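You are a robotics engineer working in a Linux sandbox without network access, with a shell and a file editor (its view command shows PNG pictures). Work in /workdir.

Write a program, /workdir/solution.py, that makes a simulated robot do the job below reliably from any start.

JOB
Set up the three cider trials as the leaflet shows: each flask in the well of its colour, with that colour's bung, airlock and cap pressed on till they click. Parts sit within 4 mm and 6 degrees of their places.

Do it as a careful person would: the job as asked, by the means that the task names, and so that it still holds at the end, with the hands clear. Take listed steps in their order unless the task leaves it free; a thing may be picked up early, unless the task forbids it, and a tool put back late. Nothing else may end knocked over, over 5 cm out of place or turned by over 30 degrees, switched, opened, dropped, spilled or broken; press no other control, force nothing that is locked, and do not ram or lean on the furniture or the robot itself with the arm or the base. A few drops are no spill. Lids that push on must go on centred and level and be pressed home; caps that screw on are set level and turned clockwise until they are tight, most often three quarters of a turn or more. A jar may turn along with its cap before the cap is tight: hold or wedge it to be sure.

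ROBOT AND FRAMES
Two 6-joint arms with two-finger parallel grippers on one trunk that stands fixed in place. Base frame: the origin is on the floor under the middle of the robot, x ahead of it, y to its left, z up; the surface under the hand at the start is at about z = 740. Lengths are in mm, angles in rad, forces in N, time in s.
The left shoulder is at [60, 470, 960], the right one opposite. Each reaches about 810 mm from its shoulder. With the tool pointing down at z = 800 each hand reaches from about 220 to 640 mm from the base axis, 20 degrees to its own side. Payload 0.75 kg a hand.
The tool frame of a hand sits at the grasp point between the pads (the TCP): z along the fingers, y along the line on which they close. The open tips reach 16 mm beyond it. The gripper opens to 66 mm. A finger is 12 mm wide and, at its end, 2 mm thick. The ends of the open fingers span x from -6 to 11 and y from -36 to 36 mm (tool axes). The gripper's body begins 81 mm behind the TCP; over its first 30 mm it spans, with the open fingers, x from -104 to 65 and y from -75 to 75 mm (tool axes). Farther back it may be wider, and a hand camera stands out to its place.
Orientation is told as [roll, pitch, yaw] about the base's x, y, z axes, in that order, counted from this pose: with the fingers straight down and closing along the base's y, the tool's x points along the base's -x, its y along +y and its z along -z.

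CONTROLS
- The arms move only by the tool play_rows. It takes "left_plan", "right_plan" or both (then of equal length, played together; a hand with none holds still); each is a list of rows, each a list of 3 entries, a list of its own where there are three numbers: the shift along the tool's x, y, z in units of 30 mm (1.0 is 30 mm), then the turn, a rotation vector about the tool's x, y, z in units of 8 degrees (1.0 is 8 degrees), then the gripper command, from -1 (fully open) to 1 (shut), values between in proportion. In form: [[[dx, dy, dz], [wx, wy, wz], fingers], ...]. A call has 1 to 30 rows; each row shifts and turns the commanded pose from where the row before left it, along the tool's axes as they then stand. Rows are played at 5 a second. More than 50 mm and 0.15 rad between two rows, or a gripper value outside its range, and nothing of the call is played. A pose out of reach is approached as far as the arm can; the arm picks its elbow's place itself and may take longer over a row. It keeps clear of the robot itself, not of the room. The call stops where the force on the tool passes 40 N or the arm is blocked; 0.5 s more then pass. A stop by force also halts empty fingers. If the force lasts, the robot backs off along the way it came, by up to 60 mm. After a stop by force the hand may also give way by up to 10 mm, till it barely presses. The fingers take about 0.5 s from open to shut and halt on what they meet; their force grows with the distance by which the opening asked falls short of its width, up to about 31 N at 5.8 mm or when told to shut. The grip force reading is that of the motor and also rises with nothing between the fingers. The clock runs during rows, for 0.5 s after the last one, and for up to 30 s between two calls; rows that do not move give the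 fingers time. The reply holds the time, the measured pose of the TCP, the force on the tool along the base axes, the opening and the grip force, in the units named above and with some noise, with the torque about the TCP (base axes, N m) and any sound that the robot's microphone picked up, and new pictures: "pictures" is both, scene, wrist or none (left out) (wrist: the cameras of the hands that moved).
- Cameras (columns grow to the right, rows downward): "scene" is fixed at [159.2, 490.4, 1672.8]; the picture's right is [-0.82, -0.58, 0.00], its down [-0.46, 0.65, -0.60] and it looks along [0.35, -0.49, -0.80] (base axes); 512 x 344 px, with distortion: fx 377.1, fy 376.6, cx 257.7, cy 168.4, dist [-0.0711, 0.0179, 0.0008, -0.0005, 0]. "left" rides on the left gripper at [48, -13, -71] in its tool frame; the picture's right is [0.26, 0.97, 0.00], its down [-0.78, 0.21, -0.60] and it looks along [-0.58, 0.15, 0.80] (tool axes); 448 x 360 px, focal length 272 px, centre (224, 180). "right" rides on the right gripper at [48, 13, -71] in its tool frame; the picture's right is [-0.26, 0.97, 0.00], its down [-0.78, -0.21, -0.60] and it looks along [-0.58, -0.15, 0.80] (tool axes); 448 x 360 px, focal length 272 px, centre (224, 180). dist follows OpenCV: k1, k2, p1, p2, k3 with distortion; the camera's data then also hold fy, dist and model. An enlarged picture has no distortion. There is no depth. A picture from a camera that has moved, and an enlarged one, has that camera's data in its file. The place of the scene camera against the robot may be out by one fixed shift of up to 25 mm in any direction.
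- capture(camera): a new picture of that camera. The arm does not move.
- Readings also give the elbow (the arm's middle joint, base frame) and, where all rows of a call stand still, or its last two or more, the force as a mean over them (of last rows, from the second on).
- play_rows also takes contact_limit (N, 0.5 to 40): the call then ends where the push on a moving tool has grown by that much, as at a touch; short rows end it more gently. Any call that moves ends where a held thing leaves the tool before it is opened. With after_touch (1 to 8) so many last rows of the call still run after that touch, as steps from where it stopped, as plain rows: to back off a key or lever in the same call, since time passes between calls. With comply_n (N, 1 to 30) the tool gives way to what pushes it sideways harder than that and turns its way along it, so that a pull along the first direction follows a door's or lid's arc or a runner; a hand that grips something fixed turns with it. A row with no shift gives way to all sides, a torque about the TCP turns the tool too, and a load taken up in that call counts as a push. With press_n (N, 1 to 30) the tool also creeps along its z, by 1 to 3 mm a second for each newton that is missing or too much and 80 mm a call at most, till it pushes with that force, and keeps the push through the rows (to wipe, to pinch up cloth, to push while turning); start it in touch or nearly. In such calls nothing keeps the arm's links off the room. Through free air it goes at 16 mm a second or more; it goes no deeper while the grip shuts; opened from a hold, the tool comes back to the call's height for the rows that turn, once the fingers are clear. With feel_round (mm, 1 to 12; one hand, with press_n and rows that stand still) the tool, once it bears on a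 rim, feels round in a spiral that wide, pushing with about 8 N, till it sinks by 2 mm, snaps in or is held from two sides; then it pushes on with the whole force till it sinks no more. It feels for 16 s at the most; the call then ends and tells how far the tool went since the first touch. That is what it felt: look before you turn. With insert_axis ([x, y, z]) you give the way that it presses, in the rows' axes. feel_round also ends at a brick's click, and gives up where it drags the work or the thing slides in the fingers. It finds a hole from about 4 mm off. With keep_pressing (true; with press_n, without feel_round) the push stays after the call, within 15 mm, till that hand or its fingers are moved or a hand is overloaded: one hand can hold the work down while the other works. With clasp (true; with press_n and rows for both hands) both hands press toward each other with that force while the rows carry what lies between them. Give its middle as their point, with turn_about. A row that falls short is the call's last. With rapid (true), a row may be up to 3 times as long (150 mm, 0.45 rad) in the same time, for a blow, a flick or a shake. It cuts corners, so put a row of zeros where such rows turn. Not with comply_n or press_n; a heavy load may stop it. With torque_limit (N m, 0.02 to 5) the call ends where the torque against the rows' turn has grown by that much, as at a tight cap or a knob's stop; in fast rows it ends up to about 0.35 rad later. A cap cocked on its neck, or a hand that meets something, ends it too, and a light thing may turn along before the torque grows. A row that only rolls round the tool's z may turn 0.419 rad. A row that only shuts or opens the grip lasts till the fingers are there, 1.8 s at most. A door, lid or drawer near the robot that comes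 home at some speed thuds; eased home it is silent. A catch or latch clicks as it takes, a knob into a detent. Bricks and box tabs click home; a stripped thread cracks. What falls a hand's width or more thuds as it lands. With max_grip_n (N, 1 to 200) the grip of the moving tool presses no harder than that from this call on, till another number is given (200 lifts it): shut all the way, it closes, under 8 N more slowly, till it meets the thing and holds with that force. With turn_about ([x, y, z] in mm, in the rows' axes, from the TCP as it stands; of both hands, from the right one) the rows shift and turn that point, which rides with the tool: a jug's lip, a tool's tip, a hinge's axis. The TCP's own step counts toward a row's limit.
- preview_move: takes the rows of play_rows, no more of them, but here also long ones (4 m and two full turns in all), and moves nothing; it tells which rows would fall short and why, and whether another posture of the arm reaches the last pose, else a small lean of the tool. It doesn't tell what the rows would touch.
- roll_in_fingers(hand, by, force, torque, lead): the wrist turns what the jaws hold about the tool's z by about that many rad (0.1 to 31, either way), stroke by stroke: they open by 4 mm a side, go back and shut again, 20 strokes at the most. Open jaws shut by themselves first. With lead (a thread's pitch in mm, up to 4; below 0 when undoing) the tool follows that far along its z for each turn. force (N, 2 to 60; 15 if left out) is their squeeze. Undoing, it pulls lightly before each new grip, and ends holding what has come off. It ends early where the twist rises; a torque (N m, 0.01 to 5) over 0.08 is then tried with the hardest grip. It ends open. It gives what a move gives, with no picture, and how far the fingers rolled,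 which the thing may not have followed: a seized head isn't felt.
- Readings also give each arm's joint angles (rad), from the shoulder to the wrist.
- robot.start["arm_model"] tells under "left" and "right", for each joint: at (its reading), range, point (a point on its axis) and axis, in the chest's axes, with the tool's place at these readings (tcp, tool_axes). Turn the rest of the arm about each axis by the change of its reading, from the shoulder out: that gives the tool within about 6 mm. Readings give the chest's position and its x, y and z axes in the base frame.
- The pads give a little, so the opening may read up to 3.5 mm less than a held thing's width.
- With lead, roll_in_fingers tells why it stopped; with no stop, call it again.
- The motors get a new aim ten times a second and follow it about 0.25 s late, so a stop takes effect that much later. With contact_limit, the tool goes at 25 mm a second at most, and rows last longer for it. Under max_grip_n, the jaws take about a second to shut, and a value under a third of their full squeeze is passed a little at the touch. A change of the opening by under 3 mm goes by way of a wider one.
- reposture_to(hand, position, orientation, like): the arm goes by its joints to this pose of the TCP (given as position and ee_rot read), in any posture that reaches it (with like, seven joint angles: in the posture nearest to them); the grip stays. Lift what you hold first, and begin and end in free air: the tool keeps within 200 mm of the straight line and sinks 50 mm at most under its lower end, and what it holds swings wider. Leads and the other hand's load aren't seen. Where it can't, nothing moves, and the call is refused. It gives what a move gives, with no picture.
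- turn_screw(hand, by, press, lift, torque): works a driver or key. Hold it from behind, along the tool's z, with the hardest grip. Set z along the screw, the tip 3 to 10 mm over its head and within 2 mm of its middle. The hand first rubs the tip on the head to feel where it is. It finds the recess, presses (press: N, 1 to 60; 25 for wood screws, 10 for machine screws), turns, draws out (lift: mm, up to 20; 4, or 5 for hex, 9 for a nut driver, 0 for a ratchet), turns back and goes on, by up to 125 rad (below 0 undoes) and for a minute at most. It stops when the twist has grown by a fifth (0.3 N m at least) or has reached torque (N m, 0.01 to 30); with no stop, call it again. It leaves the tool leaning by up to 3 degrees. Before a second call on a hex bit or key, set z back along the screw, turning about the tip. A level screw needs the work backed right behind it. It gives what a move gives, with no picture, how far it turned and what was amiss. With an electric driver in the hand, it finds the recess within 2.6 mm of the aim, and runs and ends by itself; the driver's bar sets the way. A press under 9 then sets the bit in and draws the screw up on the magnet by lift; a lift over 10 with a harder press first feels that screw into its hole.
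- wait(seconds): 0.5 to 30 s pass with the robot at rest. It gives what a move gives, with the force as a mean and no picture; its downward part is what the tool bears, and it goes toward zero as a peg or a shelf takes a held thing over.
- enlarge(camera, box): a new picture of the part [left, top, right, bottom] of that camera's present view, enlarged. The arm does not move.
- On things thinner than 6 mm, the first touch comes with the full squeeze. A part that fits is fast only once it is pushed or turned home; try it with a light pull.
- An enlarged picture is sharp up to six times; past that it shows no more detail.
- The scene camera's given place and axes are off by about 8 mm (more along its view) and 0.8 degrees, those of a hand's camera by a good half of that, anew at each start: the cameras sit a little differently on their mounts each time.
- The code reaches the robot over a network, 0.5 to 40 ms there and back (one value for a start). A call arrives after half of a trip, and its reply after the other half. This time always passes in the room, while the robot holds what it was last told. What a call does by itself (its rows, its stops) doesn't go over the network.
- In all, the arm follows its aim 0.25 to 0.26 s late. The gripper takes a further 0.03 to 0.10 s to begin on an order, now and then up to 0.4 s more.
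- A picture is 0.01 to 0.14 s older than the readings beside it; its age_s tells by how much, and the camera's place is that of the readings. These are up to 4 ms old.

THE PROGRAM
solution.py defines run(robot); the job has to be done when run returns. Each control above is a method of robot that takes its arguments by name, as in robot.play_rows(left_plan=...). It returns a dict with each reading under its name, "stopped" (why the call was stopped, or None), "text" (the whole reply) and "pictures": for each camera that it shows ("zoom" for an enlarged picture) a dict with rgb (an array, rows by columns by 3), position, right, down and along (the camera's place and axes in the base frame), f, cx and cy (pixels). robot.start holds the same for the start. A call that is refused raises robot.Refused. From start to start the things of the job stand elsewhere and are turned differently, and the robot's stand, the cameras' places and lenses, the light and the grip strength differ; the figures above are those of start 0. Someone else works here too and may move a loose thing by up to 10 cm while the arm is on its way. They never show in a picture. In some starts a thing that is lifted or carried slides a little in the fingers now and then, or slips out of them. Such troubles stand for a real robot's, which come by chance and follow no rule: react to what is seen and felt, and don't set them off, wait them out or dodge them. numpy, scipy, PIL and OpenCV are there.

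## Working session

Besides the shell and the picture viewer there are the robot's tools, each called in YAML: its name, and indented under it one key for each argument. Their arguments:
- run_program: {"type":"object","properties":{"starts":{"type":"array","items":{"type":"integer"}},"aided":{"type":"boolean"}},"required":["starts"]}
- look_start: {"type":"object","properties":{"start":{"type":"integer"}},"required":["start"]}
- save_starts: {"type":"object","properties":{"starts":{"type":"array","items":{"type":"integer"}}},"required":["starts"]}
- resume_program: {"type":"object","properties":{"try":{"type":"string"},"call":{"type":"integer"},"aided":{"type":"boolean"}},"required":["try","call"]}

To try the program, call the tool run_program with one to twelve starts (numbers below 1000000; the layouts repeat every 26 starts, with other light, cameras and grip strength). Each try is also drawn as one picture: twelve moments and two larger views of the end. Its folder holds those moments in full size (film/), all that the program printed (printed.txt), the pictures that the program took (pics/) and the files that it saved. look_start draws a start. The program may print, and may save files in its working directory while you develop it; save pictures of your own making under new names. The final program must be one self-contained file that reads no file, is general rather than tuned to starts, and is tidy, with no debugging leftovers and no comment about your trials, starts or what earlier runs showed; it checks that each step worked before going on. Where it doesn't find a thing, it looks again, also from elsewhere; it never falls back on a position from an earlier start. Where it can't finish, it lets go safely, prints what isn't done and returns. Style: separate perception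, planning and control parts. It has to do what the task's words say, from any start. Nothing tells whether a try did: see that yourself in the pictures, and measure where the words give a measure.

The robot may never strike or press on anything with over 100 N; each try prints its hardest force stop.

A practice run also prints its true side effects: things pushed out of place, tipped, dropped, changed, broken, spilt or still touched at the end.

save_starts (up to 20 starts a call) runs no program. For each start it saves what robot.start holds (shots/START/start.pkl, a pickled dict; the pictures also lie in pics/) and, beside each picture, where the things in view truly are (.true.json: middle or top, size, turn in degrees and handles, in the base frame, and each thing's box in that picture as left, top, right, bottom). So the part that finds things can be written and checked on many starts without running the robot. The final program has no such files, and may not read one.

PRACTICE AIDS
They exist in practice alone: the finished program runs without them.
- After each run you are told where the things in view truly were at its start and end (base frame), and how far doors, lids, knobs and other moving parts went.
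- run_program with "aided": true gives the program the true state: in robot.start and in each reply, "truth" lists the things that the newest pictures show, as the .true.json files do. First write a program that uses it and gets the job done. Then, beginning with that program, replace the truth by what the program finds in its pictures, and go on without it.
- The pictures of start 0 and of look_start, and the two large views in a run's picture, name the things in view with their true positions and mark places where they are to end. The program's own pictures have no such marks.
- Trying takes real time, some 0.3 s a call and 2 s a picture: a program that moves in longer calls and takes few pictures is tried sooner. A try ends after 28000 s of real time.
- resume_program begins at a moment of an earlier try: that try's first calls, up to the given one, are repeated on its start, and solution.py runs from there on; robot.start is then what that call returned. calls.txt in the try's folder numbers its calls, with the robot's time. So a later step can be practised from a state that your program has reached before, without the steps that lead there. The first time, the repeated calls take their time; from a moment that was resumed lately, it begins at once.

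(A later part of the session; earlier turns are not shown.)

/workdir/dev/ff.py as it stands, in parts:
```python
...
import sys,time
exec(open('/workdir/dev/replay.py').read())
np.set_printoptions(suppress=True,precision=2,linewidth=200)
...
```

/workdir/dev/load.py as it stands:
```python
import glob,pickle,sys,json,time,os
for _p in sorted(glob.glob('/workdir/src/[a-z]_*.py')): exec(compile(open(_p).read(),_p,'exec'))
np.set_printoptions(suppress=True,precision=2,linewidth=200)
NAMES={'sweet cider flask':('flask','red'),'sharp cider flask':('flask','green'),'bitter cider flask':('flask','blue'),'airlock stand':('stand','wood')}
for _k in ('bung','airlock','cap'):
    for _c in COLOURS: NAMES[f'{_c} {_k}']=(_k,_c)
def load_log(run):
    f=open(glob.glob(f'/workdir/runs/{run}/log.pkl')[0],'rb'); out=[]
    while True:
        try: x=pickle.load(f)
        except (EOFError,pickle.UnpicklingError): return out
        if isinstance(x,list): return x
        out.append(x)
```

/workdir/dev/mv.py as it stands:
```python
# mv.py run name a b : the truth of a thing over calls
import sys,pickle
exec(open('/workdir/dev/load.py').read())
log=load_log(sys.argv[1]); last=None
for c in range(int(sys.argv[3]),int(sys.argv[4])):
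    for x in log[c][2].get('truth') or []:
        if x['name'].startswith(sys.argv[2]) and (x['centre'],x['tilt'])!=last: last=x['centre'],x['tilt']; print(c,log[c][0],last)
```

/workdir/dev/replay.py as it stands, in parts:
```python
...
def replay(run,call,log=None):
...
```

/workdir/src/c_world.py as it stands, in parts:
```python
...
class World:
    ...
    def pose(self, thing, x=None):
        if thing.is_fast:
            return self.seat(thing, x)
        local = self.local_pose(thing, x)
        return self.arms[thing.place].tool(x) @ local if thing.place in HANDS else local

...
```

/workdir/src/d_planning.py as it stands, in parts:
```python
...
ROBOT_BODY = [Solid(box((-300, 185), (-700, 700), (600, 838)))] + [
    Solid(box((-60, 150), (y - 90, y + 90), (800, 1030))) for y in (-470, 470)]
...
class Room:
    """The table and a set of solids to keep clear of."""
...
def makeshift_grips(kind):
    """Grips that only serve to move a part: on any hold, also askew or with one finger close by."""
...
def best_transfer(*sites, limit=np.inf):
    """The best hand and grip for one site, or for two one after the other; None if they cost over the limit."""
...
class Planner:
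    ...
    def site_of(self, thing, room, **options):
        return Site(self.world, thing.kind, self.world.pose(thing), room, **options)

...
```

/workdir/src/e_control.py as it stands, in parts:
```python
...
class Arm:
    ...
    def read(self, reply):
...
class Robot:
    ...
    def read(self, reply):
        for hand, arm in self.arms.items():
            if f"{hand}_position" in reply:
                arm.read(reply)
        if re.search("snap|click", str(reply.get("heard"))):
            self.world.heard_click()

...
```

```bash
cd /workdir; cat src/a_geometry.py
```

```text
"""Sets up the three cider trials: flasks into their wells, then bungs, airlocks and caps.

The parts of this file, in order:
  geometry    poses, convex solids, the shapes of the things and of the hand, arm kinematics
  perception  outlines found in the hand cameras' pictures, and a filter that estimates from
              them where the things are and how far the arms' readings are off
  planning    grasps, places to set a thing down, viewpoints and collision-free paths
  control     arm moves with friction fed forward, grips and presses
  job         the leaflet's steps, each one checked before the next

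Lengths are in mm, angles in rad, forces in N. A pose is a 4 x 4 matrix.
"""
import contextlib
import functools
import itertools
import re
from dataclasses import dataclass, field

import cv2
import numpy as np
from scipy import ndimage
from scipy.sparse.csgraph import dijkstra
from scipy.spatial import ConvexHull
from scipy.spatial.transform import Rotation

# ======================================================================================
# Geometry
# ======================================================================================

DEG = np.pi / 180
UP = np.array([0.0, 0.0, 1.0])
GRAVITY = 9.81
TABLE = 740.0
TABLE_AREA = ((190.0, 860.0), (-720.0, 720.0))
HANDS = ("left", "right")
SIDE = {"left": 1, "right": -1}
COLOURS = ("green", "red", "blue")
FINGERS_DOWN = np.diag([-1.0, 1.0, -1.0])
FULL_OPENING = 66.0


def other(hand):
    return HANDS[1 - HANDS.index(hand)]


def norm(vector):
    return float(np.linalg.norm(vector))


def rotation(vector):
    return cv2.Rodrigues(np.asarray(vector, float))[0]


def rotation_vector(matrix):
    return Rotation.from_matrix(matrix[:3, :3]).as_rotvec()


def turn_about(axis, angles):
    """Rotation matrices about a coordinate axis."""
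    i, j = (axis + 1) % 3, (axis + 2) % 3
    matrices = np.zeros(np.shape(angles) + (3, 3))
    matrices[..., axis, axis] = 1
    matrices[..., i, i] = matrices[..., j, j] = np.cos(angles)
    matrices[..., j, i] = np.sin(angles)
    matrices[..., i, j] = -matrices[..., j, i]
    return matrices


turn_x, turn_y, turn_z = (functools.partial(turn_about, axis) for axis in range(3))


def make_pose(position=np.zeros(3), axes=np.eye(3)):
    pose = np.zeros(np.broadcast_shapes(np.shape(position)[:-1], axes.shape[:-2]) + (4, 4))
    pose[..., :3, :3], pose[..., :3, 3], pose[..., 3, 3] = axes, position, 1
    return pose


def inverse(pose):
    return make_pose(-pose[:3, :3].T @ pose[:3, 3], pose[:3, :3].T)


def transform(pose, points):
    return points @ pose[:3, :3].T + pose[:3, 3]


def shifted(pose, shift):
    return make_pose(pose[..., :3, 3] + shift, pose[..., :3, :3])


def blend(start, end, share):
    turn = rotation(share * rotation_vector(end @ inverse(start)))
    return make_pose(start[:3, 3] + share * (end[:3, 3] - start[:3, 3]), turn @ start[:3, :3])


def angle_between(a, b):
    return float(np.arctan2(norm(np.cross(a, b)), a @ b))


def shortest_turn(a, b):
    """The rotation that takes direction a to direction b."""
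    axis = np.cross(a, b)
    return rotation(axis / max(norm(axis), 1e-9) * angle_between(a, b))


def leaning(azimuth, tilt):
    """Tool axes with the fingers leaning from straight down towards the azimuth."""
    return turn_z(azimuth) @ turn_y(-tilt) @ FINGERS_DOWN


def tipped(azimuth, tilt):
    """Axes of a thing whose z is tipped from the vertical towards the azimuth; on its side, its y is up."""
    return turn_z(azimuth + np.pi / 2) @ turn_x(tilt)


def is_lying(pose):
    return abs(pose[2, 2]) < 0.7


def azimuth_of(vector):
    return float(np.arctan2(vector[1], vector[0]))


def circle(radius, z, count):
    angles = np.linspace(0, 2 * np.pi, count, endpoint=False)
    return np.stack([radius * np.cos(angles), radius * np.sin(angles), np.full(count, z)], axis=1)


def revolved(profile, count=16):
    return np.vstack([circle(radius, z, count) for radius, z in profile])


def box(xs, ys, zs):
    return np.array(list(itertools.product(xs, ys, zs)), float)


class Solid:
    """A convex body, given by its corners."""

    def __init__(self, corners, planes=None):
        if planes is None:
            planes = np.unique(ConvexHull(corners).equations.round(5), axis=0)
        self.corners, self.planes = corners, planes
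        self.centre = corners.mean(axis=0)
        self.radius = np.linalg.norm(corners - self.centre, axis=1).max()
        self.top = corners[:, 2].max()

    def at(self, pose):
        normals = self.planes[:, :3] @ pose[:3, :3].T
        offsets = self.planes[:, 3] - normals @ pose[:3, 3]
        return Solid(transform(pose, self.corners), np.column_stack([normals, offsets]))

    def grown(self, margin):
        return Solid(self.corners, self.planes - [0, 0, 0, margin])

    def distance(self, points):
        return (points @ self.planes[:, :3].T + self.planes[:, 3]).max(axis=1)

    def hides(self, eye, points, margin):
        """Which lines of sight pass through the body grown by the margin."""
        start = self.planes[:, :3] @ eye + self.planes[:, 3] - margin
        slope = (points - eye) @ self.planes[:, :3].T
        crossing = -start / np.where(np.abs(slope) < 1e-9, 1e-9, slope)
        enter = np.where(slope < 0, crossing, 0).max(axis=1)
        leave = np.where(slope >= 0, crossing, 1).min(axis=1)
        return np.maximum(enter, 0) < np.minimum(leave, 1)

    def surface(self, spacing):
        """Points spread over the faces, about the given distance apart."""
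        points = [self.corners]
        for a, b, c in self.corners[ConvexHull(self.corners).simplices]:
            steps = int(np.ceil(max(norm(a - b), norm(b - c), norm(c - a)) / spacing * 2))
            points += [[a + (b - a) * i / steps + (c - a) * j / steps]
                       for i in range(steps + 1) for j in range(steps + 1 - i)]
        points = np.vstack(points)
        _, first = np.unique(np.round(points / spacing), axis=0, return_index=True)
        return points[np.union1d(first, np.arange(len(self.corners)))]


class Shape:
    """A kind of thing, with z along its axis from its foot: its body and its coloured parts."""

    def __init__(self, body, marks=(), height=0.0, width=0.0, mass=0.0):
        self.body = [Solid(corners) for corners in body]
        self.marks = list(marks)
        self.height, self.width, self.mass = height, width, mass
        self.skin = np.vstack([solid.surface(12) for solid in self.body] or [np.zeros((1, 3))])


PLUG, HEAD = [(10.5, 0), (12.4, 6), (12.4, 15)], [(17, 15), (17, 28), (16, 29)]
STEM, COLLAR = [(3, 0), (3.8, 4), (3.8, 14)], [(7.8, 14), (7.8, 30)]
CUP, BELL = [(8, 30), (16, 34.5), (16, 76)], [(10.5, 44), (10.5, 61), (8.5, 64)]
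LID = [(19.5, 0), (19.5, 14.5), (18.5, 16)]
BELLY, NECK = [(40, 0), (40, 80), (18, 98)], [(18, 98), (18, 130)]
BAND_RADIUS, BAND_HEIGHTS, FOAM_HEIGHT = 40.2, (35.0, 60.0), 73.0
RING_RADII = (44.3, 50.4)
BLOCK = box((-26, 26), (-10, 10), (-85, 85))
LEAFLET_WIDTH, LEAFLET_HEIGHT, LEAFLET_DEPTH, LEAFLET_LEAN = 420.0, 265.0, 193.0, 27 * DEG
RACK_HEIGHT, RACK_REACH, WELL_DEPTH = 32.5, 58.0, 22.5

SHAPES = {
    "flask": Shape([revolved(BELLY), revolved(NECK)],
                   [revolved([(BAND_RADIUS, z) for z in BAND_HEIGHTS], 36)], 130, 36, 0.5),
    "bung": Shape([revolved(PLUG), revolved(HEAD)],
                  [revolved(PLUG, 36), revolved(HEAD, 36)], 29, 34, 0.02),
    "airlock": Shape([revolved(STEM), revolved(COLLAR), revolved(CUP)],
                     [revolved(STEM, 24), revolved(COLLAR, 24)], 76, 32, 0.02),
    "cap": Shape([revolved(LID)], [revolved(LID, 36)], 16, 39, 0.01),
    "well": Shape([], [circle(RING_RADII[1], 0, 36)]),
    "stand": Shape([BLOCK], [BLOCK]),
}
PARTS = ("bung", "airlock", "cap")
STACK = ("flask",) + PARTS
# The tilts (degrees) in which each kind of thing comes to rest on a level floor; the usual one is first.
RESTING_TILTS = {"flask": (0,), "bung": (0, 68, 90, 180), "airlock": (90, 180), "cap": (0, 90, 180),
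                 "well": (0,), "stand": (90,)}
SEAT_HEIGHT = {"flask": -WELL_DEPTH, "bung": 116.5, "airlock": 14.5, "cap": 66.0}
SEAT_DEPTH = {"flask": WELL_DEPTH, "bung": 13.5, "airlock": 14.5, "cap": 10.0}


def rest_height(kind, pose):
    """How high over its floor the origin of a thing lies that is turned like the pose."""
    return RACK_HEIGHT if kind == "well" else -(SHAPES[kind].skin @ pose[2, :3]).min()


def resting_pose(kind, position, azimuth=0.0, floor=TABLE, tilt=None):
    axes = tipped(azimuth, (RESTING_TILTS[kind][0] if tilt is None else tilt) * DEG)
    return make_pose([position[0], position[1], floor + rest_height(kind, axes)], axes)


def come_to_rest(kind, pose, floor=TABLE):
    """The resting pose that is most like the given one."""
    tilt = min(RESTING_TILTS[kind], key=lambda tilt: abs(tilt * DEG - angle_between(pose[:3, 2], UP)))
    return resting_pose(kind, pose[:3, 3], azimuth_of(pose[:3, 2]), floor, tilt)


def azimuths_for(tilt, count):
    """The directions that are worth trying for a round thing with that tilt."""
    return np.arange(count if 0 < tilt < 180 else 1) * 2 * np.pi / count


# The hand in its tool frame. A finger is given from its pad outwards, along +y.
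TIP_Z, TIP_X = 14.7, (-0.3, 9.1)
FINGER_END = np.array([(x, y, TIP_Z) for x in TIP_X for y in (-0.35, 2.6)]
                      + [(-12.6, 2.6, -24), (20.5, 2.6, -24), (-12.6, 17.3, -24), (17.5, 17.3, -24)])
FINGER_ROOT = np.vstack([FINGER_END[4:], box((-29, 31), (3, 28), (-50, -58)),
                         box((-24, 24), (3, 26), (-80,))])
FINGER = [Solid(FINGER_END), Solid(FINGER_ROOT)]
HAND_BODY = [Solid(corners) for corners in (
    box((-25, 25), (-75, 75), (-102, -80)),
    box((-28, 28), (-26, 26), (-225, -102)),
    np.vstack([box((-104, -70), (-25, 25), (-135, -104)), box((-60, -25), (-25, 25), (-146, -120))]),
    np.vstack([box((44, 68), (-27, 27), (-82,)), box((56,), (-27, 27), (-94, -70)),
               box((25,), (-10, 10), (-98, -88))]))]
FINGER_SKIN = np.vstack([FINGER[0].surface(6), FINGER[1].surface(14)])
BODY_SKIN = np.vstack([solid.surface(16) for solid in HAND_BODY])
FOREARM_RADIUS = 38.0


def finger_frames(opening):
    """The frames of the two fingers in the tool frame; the second one is mirrored."""
    return [make_pose([0, side * opening / 2, 0], np.diag([1.0, side, 1.0])) for side in (1, -1)]


def finger_solids(tool, opening):
    return [solid.at(tool @ frame) for frame in finger_frames(opening) for solid in FINGER]


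def finger_skin(opening):
    skin = FINGER_SKIN + [0, opening / 2, 0]
    return np.vstack([skin, skin * [1, -1, 1]])


def backed_out(tool, distance):
    """The tool raised along its pads, so that open fingers slide past what lies between them."""
    way = UP - tool[..., 2, 1:2] * tool[..., :3, 1]
    return shifted(tool, distance * way / (np.linalg.norm(way, axis=-1, keepdims=True) + 1e-9))


OPEN_HAND_SKIN = np.vstack([finger_skin(FULL_OPENING), BODY_SKIN])


class Kinematics:
    """One arm. Joints: waist, shoulder, elbow, forearm roll, wrist pitch, wrist roll."""

    TOOL_AXES = np.array([[0.0, 0, 1], [0, 1, 0], [-1, 0, 0]])
    JOINTS = [0, 1, 3, 4, 5, 6]
    END_MARGINS = np.array([0.1, 0.02, 0.1, 0.1, 0.1, 0.1])
    LEAST_WRIST_BEND = 0.22
    LEAST_ELBOW_BEND = 0.26
    MOST_FOREARM_ROLL = 2.0

    def __init__(self, model, chest):
        points = np.array(model["point"]) + chest
        self.shoulder = points[1]
        upper_arm = points[3] - points[1]
        self.upper, self.fore = norm(upper_arm), norm(points[5] - points[3])
        self.hand = norm(np.array(model["tcp"]) + chest - points[5])
        mirror = np.sign(model["axis"][0][2])
        self.signs = np.array([mirror, 1, 1, mirror, 1, mirror])
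        waist, shoulder = self.from_reading(model["at"])[:2]
        self.crank = np.arctan2(upper_arm @ turn_z(waist)[:, 0], upper_arm[2]) - shoulder
        ranges = np.sort(np.array(model["range"])[self.JOINTS] * self.signs[:, None], axis=1)
        self.low, self.high = ranges[:, 0] + self.END_MARGINS, ranges[:, 1] - self.END_MARGINS
        self.low[2], self.low[4] = self.crank + self.LEAST_ELBOW_BEND, self.LEAST_WRIST_BEND
        self.low[3], self.high[3] = -self.MOST_FOREARM_ROLL, self.MOST_FOREARM_ROLL

    def from_reading(self, angles):
        return np.array(angles)[self.JOINTS] * self.signs

    def links(self, q):
        """The elbow, the wrist, the forearm's axes and the tool's pose."""
        waist = turn_z(q[..., 0])
        elbow = self.shoulder + (waist @ turn_y(q[..., 1] + self.crank))[..., 2] * self.upper
        forearm = waist @ turn_y(q[..., 1] + q[..., 2] - np.pi / 2)
        wrist = elbow + forearm[..., 0] * self.fore
        axes = forearm @ turn_x(q[..., 3]) @ turn_y(q[..., 4]) @ turn_x(q[..., 5]) @ self.TOOL_AXES
        return elbow, wrist, forearm, make_pose(wrist + axes[..., 2] * self.hand, axes)

    def forward(self, q):
        return self.links(q)[3]

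    def solve(self, tools):
        """Joint angles with the elbow up and the wrist bent down; NaN where a pose is too far."""
        to_wrist = tools[..., :3, 3] - tools[..., :3, 2] * self.hand - self.shoulder
        span = np.linalg.norm(to_wrist, axis=-1)
        span = np.where((span > 100) & (span < self.upper + self.fore), span, np.nan)
        bend = np.arccos((span ** 2 - self.upper ** 2 - self.fore ** 2) / (2 * self.upper * self.fore))
        lift = np.arctan2(self.fore * np.sin(bend), self.upper + self.fore * np.cos(bend))
        waist, elbow = np.arctan2(to_wrist[..., 1], to_wrist[..., 0]), bend + self.crank
        shoulder = np.arccos(to_wrist[..., 2] / span) - lift - self.crank
        forearm = turn_z(waist) @ turn_y(shoulder + elbow - np.pi / 2)
        m = np.swapaxes(forearm, -1, -2) @ tools[..., :3, :3] @ self.TOOL_AXES.T
        return np.stack([waist, shoulder, elbow, np.arctan2(m[..., 1, 0], -m[..., 2, 0]),
                         np.arccos(np.clip(m[..., 0, 0], -1, 1)), np.arctan2(m[..., 0, 1], m[..., 0, 2])], axis=-1)

    def allows(self, q, slack=0.0):
        """Whether postures keep clear of the joints' ends and of singularities."""
        return np.all((q >= self.low - slack) & (q <= self.high + slack), axis=-1)

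    def strain(self, q, pressing):
        """How ill postures suit fine work: stretched, near a singularity, or soft in the forearm's roll."""
        stretched = np.maximum(0.6 - (q[..., 2] - self.crank), 0) / 0.34
        straight_wrist = np.maximum(0.5 - q[..., 4], 0) / 0.28
        sway = np.abs(np.sin(q[..., 3]) * np.sin(q[..., 4]))
        return (0.6 * stretched ** 2 + 0.6 * straight_wrist ** 2 + (4 if pressing else 0.5) * sway
                + 0.2 * q[..., 3] ** 2 + 0.05 * q[..., 5] ** 2)

    def efforts(self, postures, lever=200):
        """How far the hand moves from each posture to the next; a turn counts as at the end of the lever."""
        tools = self.forward(postures)
        cosines = ((tools[1:, ..., :3, :3] * tools[:-1, ..., :3, :3]).sum(axis=(-1, -2)) - 1) / 2
        shifts = np.linalg.norm(np.diff(tools[..., :3, 3], axis=0), axis=-1)
        return np.maximum(shifts, lever * np.arccos(cosines.clip(-1, 1)))

    def effort(self, a, b):
        return self.efforts(np.linspace(a, b, 4)).sum(axis=0)

    def gravity(self, q, load):
        """Rough torques (N m) of the arm's weight and of a load (kg) about the joints."""
        elbow, wrist, forearm, tool = self.links(q)
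        masses = [(0.8, (self.shoulder + elbow) / 2), (0.7, (elbow + wrist) / 2),
                  (0.8, tool[..., :3, 3] - 120 * tool[..., :3, 2]), (load, tool[..., :3, 3])]
        joints = [(forearm[..., 1], self.shoulder, 0), (forearm[..., 1], elbow, 1),
                  (forearm[..., 0], wrist, 2), ((forearm @ turn_x(q[..., 3]))[..., 1], wrist, 2)]
        torques = np.zeros(q.shape)
        for j, (axis, pivot, first) in enumerate(joints, start=1):
            lever = sum(mass * (centre - pivot) for mass, centre in masses[first:])
            torques[..., j] = GRAVITY / 1000 * (lever[..., 0] * axis[..., 1] - lever[..., 1] * axis[..., 0])
        return torques

    def forearm_solid(self, q):
        elbow, _, forearm, _ = self.links(q)
        sides = (-FOREARM_RADIUS, FOREARM_RADIUS)
        return Solid(transform(make_pose(elbow, forearm), box((-40, self.fore), sides, sides)))
```

```bash
cd /workdir; python dev/pic.py 034_start243 4 79 80 83 85 92 93 96 98; cat dev/pic.py | head -30; grep -n "blue airlock\|ba[+-]" runs/034_start244/notes.txt | cut -c1-200 | head -30
```

```text
# pic.py run out cols call... : montage of the pictures of those calls
import sys,pickle,numpy as np,cv2
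exec(open('/workdir/dev/load.py').read())
log=load_log(sys.argv[1]); cols=int(sys.argv[2]); ims=[]
for c in map(int,sys.argv[3:]):
    p=log[c][2].get('pictures') or {}
    for k,v in p.items():
        im=cv2.resize(np.ascontiguousarray(v['rgb'][...,::-1]),(448,360)); cv2.putText(im,f'{c} {log[c][1].get("camera")}',(4,14),0,0.5,(0,255,255)); ims.append(im)
while len(ims)%cols: ims.append(np.zeros_like(ims[0]))
cv2.imwrite('/workdir/dev/m.png',np.vstack([np.hstack(ims[i:i+cols]) for i in range(0,len(ims),cols)]))
25:=== forward blue airlock t=181s
28:[40] around left ba+ bc+
29:[41] close left blue airlock=True  blue airlock: est-true [-2.47  8.55 -0.52] tilt est 91.3 true 90 over seat [ 173.86  400.38 -124.54] true rel [312.  48.   2.] est rel [310.11  51.82   0.69]
30:take blue airlock left cost 0.70 widths [32. 32.] sq False q [-0.28  1.1   0.81  0.1   0.73 -0.3 ] open 66 at [672. 297. 756.] z [ 0.48 -0.07 -0.88]
34:[46] SETBACK in take: the blue airlock is not where it was
35:=== forward blue airlock t=212s
336:[325] around right gw+ rw+ gf+ bf+ gb+ rb+ bb+ ga+ ba+
391:=== install blue airlock t=1023s
393:[373] SETBACK in install: no hand can bring the blue airlock to its place
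394:=== install blue airlock t=1024s
397:[375] around left ba+ rc+ bc+ ws+
398:[375] SETBACK in install: no hand can bring the blue airlock to its place
399:=== install blue airlock t=1037s
402:[377] around left rw+ rf+ ba+ bc+ ws+
403:[377] SETBACK in install: no hand can bring the blue airlock to its place
404:=== install blue airlock t=1050s
407:[379] around left rw+ rf+ ba+ rc+ bc+ ws+
408:[379] SETBACK in install: no hand can bring the blue airlock to its place
409:=== install blue airlock t=1061s
412:[381] around left rw+ rf+ ba+ bc+ ws+
413:[381] SETBACK in install: no hand can bring the blue airlock to its place
414:=== install blue airlock t=1073s
417:[383] around left rw+ rf+ ba+ rc+ bc+ ws+
418:[383] SETBACK in install: no hand can bring the blue airlock to its place
419:=== install blue airlock t=1084s
422:[385] around left ba+ bc+ ws+
423:[385] SETBACK in install: no hand can bring the blue airlock to its place
465:[421] around left ba+ rc+ ws+
484:[440] around right rb+ ba+ gc+ rc+ bc+
504:=== install blue airlock t=1231s
```

View /workdir/dev/m.png

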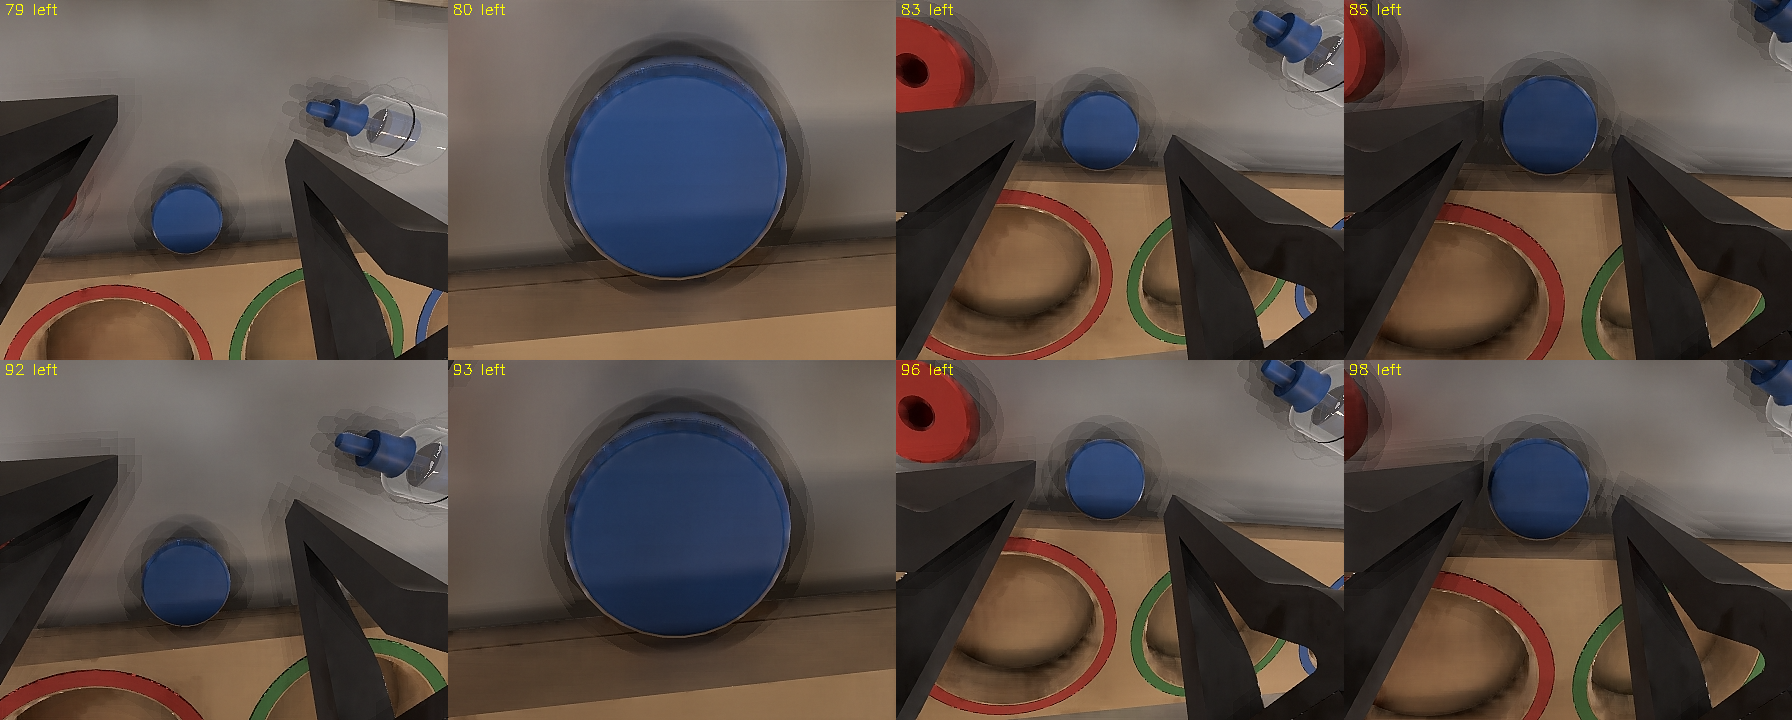

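```bash
cd /workdir; sed -n 25,40p runs/034_start244/notes.txt | cut -c1-200; python dev/mv.py 034_start244 "blue airlock" 30 60; cat dev/replay.py
```

```text
=== forward blue airlock t=181s
CHECKPOINT 38_fw_blue_airlock after call 38
[39] travel left n=1 to [663. 282. 859.] z [ 0.26 -0.   -0.97] off [1.65 0.8  2.19] [ 0.02  0.14 -0.11]
[40] around left ba+ bc+
[41] close left blue airlock=True  blue airlock: est-true [-2.47  8.55 -0.52] tilt est 91.3 true 90 over seat [ 173.86  400.38 -124.54] true rel [312.  48.   2.] est rel [310.11  51.82   0.69]
take blue airlock left cost 0.70 widths [32. 32.] sq False q [-0.28  1.1   0.81  0.1   0.73 -0.3 ] open 66 at [672. 297. 756.] z [ 0.48 -0.07 -0.88]
[42] open left 66 -> 66.1
[43] travel left n=1 to [711. 299. 811.] z [ 0.49 -0.07 -0.87] off [1.01 1.71 4.3 ] [-0.39 -0.46  0.58]
[45] slide left off [-1.59 -0.45 -3.36] [ 0.19  0.3  -0.2 ] F [-6.3  0.9  1.5] push None
[46] SETBACK in take: the blue airlock is not where it was
=== forward blue airlock t=212s
CHECKPOINT 46_fw_blue_airlock after call 46
=== forward red airlock t=222s
CHECKPOINT 46_fw_red_airlock after call 46
[48] travel right n=1 to [618. -92. 815.] z [ 0.36  0.36 -0.86] off [ 5.86 -3.81  0.07] [ 0.42 -0.17 -0.65]
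[49] around right ra+
30 play_rows ([712.0, 286.0, 756.0], 90)
43 play_rows ([788.0, 274.0, 756.0], 90)
44 capture ([800.0, 272.0, 756.0], 90)
45 play_rows ([802.0, 271.0, 756.0], 90)
# replay(run, call): the Job as it stood right before that call, by re-running that run's code on the logged replies
import glob,pickle,sys,os,re as _re
_src=os.environ.get('SRC','src')
for _p in sorted(glob.glob(f'/workdir/{_src}/[a-z]_*.py')): exec(compile(open(_p).read(),_p,'exec'))
exec(open('/workdir/dev/load.py').read().split('\n',2)[2])
exec('def thaw'+open('/workdir/dev/rec.py').read().split('def thaw')[1].split('def rel_err')[0])
class Stop(BaseException): pass
class Replayer:
    class Refused(Exception): pass
    def __init__(s,log,i,end): s.log,s.i,s.end,s.start=log,i,end,log[0][2]
    def __getattr__(s,name):
        def f(**k):
            if s.i+1>=s.end: raise Stop
            s.i+=1; assert s.log[s.i][0]==name,(s.i,name,s.log[s.i][0]); return s.log[s.i][2]
        return f
def truth_at(log,n):
    t={}
    for _,_,r in log[:n+1]:
        for x in r.get('truth') or []: t[x['name']]=x
    return t
def replay(run,call,log=None):
    log=log or load_log(run); cps={int(os.path.basename(p).split('_')[1]):p for p in glob.glob(f'/workdir/runs/{run}/cp_[0-9]*.pkl')}
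    n=max(c for c in cps if c<call); cp=pickle.load(open(cps[n],'rb')); R=Replayer(log,n,call); job=Job(R); thaw(job.world,cp['world'])
    for h,(aim,f,b) in cp['arms'].items(): a=job.skills.arms[h]; a.aim,a.fingers,a.borne=aim,f,b
    if 'random' in cp: job.planner.random.bit_generator.state=cp['random']
    w=os.path.basename(cps[n])[:-4].split('_'); th=job.world.things[w[-1],w[-2]]
    try: job.persist(job.bring_forward if 'fw' in w else job.install,th)
    except Stop: pass
    return job,log
def picture_of(job,log,call):
    k,r=log[call][1:]; return Picture(k['camera'],list(r['pictures'].values())[0],{h:a.state for h,a in job.world.arms.items()})
def draw(job,pic,things,k=2):
    w=job.world; pic.sort_colours(w.arms[pic.hand].gains); cam=w.arms[pic.hand].camera(); im=cv2.resize(np.ascontiguousarray(pic.rgb[...,::-1]),None,fx=k,fy=k)
    for t in things:
        m=cv2.resize(pic.masks[t.colour],None,fx=k,fy=k,interpolation=0); im[cv2.morphologyEx(m,cv2.MORPH_GRADIENT,np.ones((2,2)))>0]=(255,255,255)
        P=w.pose(t); pts,_,ok=outline(t.kind,P,pic,cam,w.with_fingers(w.scene_for(t,pic.hand),pic.hand))
        for p,o in zip(pic.project(cam,transform(P,pts)),ok): cv2.circle(im,(int(p[0]*k),int(p[1]*k)),2,(0,255,255) if o else (255,0,255),-1)
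    return im
```

```bash
cd /workdir; python dev/pic.py 034_start244 4 40 44 46 47 375 377 379 381; cat > dev/w1.py <<'E'
exec(open('/workdir/dev/replay.py').read())
np.set_printoptions(suppress=True,precision=2,linewidth=200)
job,log=replay('034_start244',376); w,p=job.world,job.planner
t=w.things['airlock','blue']; print(t.place,w.pose(t)); k=w.arms['left'].kinematics; print(k.upper,k.fore,k.hand,k.shoulder,k.crank,k.low,k.high)
print(w.leaflet.corners)
room=p.room(without=[t])
for name,r in (('room',room),('empty',Room(ROBOT_BODY))):
    s=p.site_of(t,r,grips=makeshift_grips('airlock'),least_clearance=-7.0,floor=0.0)
    print(name,np.isfinite(s.costs['left']).sum(),best_transfer(s))
E
python dev/w1.py
```

```text
None [[  0.08  -0.     1.   764.75]
 [  1.     0.    -0.08 284.79]
 [ -0.     1.     0.   755.98]
 [  0.     0.     0.     1.  ]]
305.8227918255929 299.9537297651089 199.74371078960164 [ 59.9 470.2 960. ] 0.1960588310868796 [-2.95 -1.8   0.46 -2.    0.22 -2.95] [2.95 1.2  3.01 2.   2.1  2.95]
[[ 684.82 -220.16  740.  ]
 [ 712.67  235.1   740.  ]
 [ 877.46 -231.94  740.  ]
 [ 905.31  223.31  740.  ]
 [ 819.6  -228.4  1005.  ]
 [ 847.44  226.85 1005.  ]]
room 0 None
empty 0 None
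```

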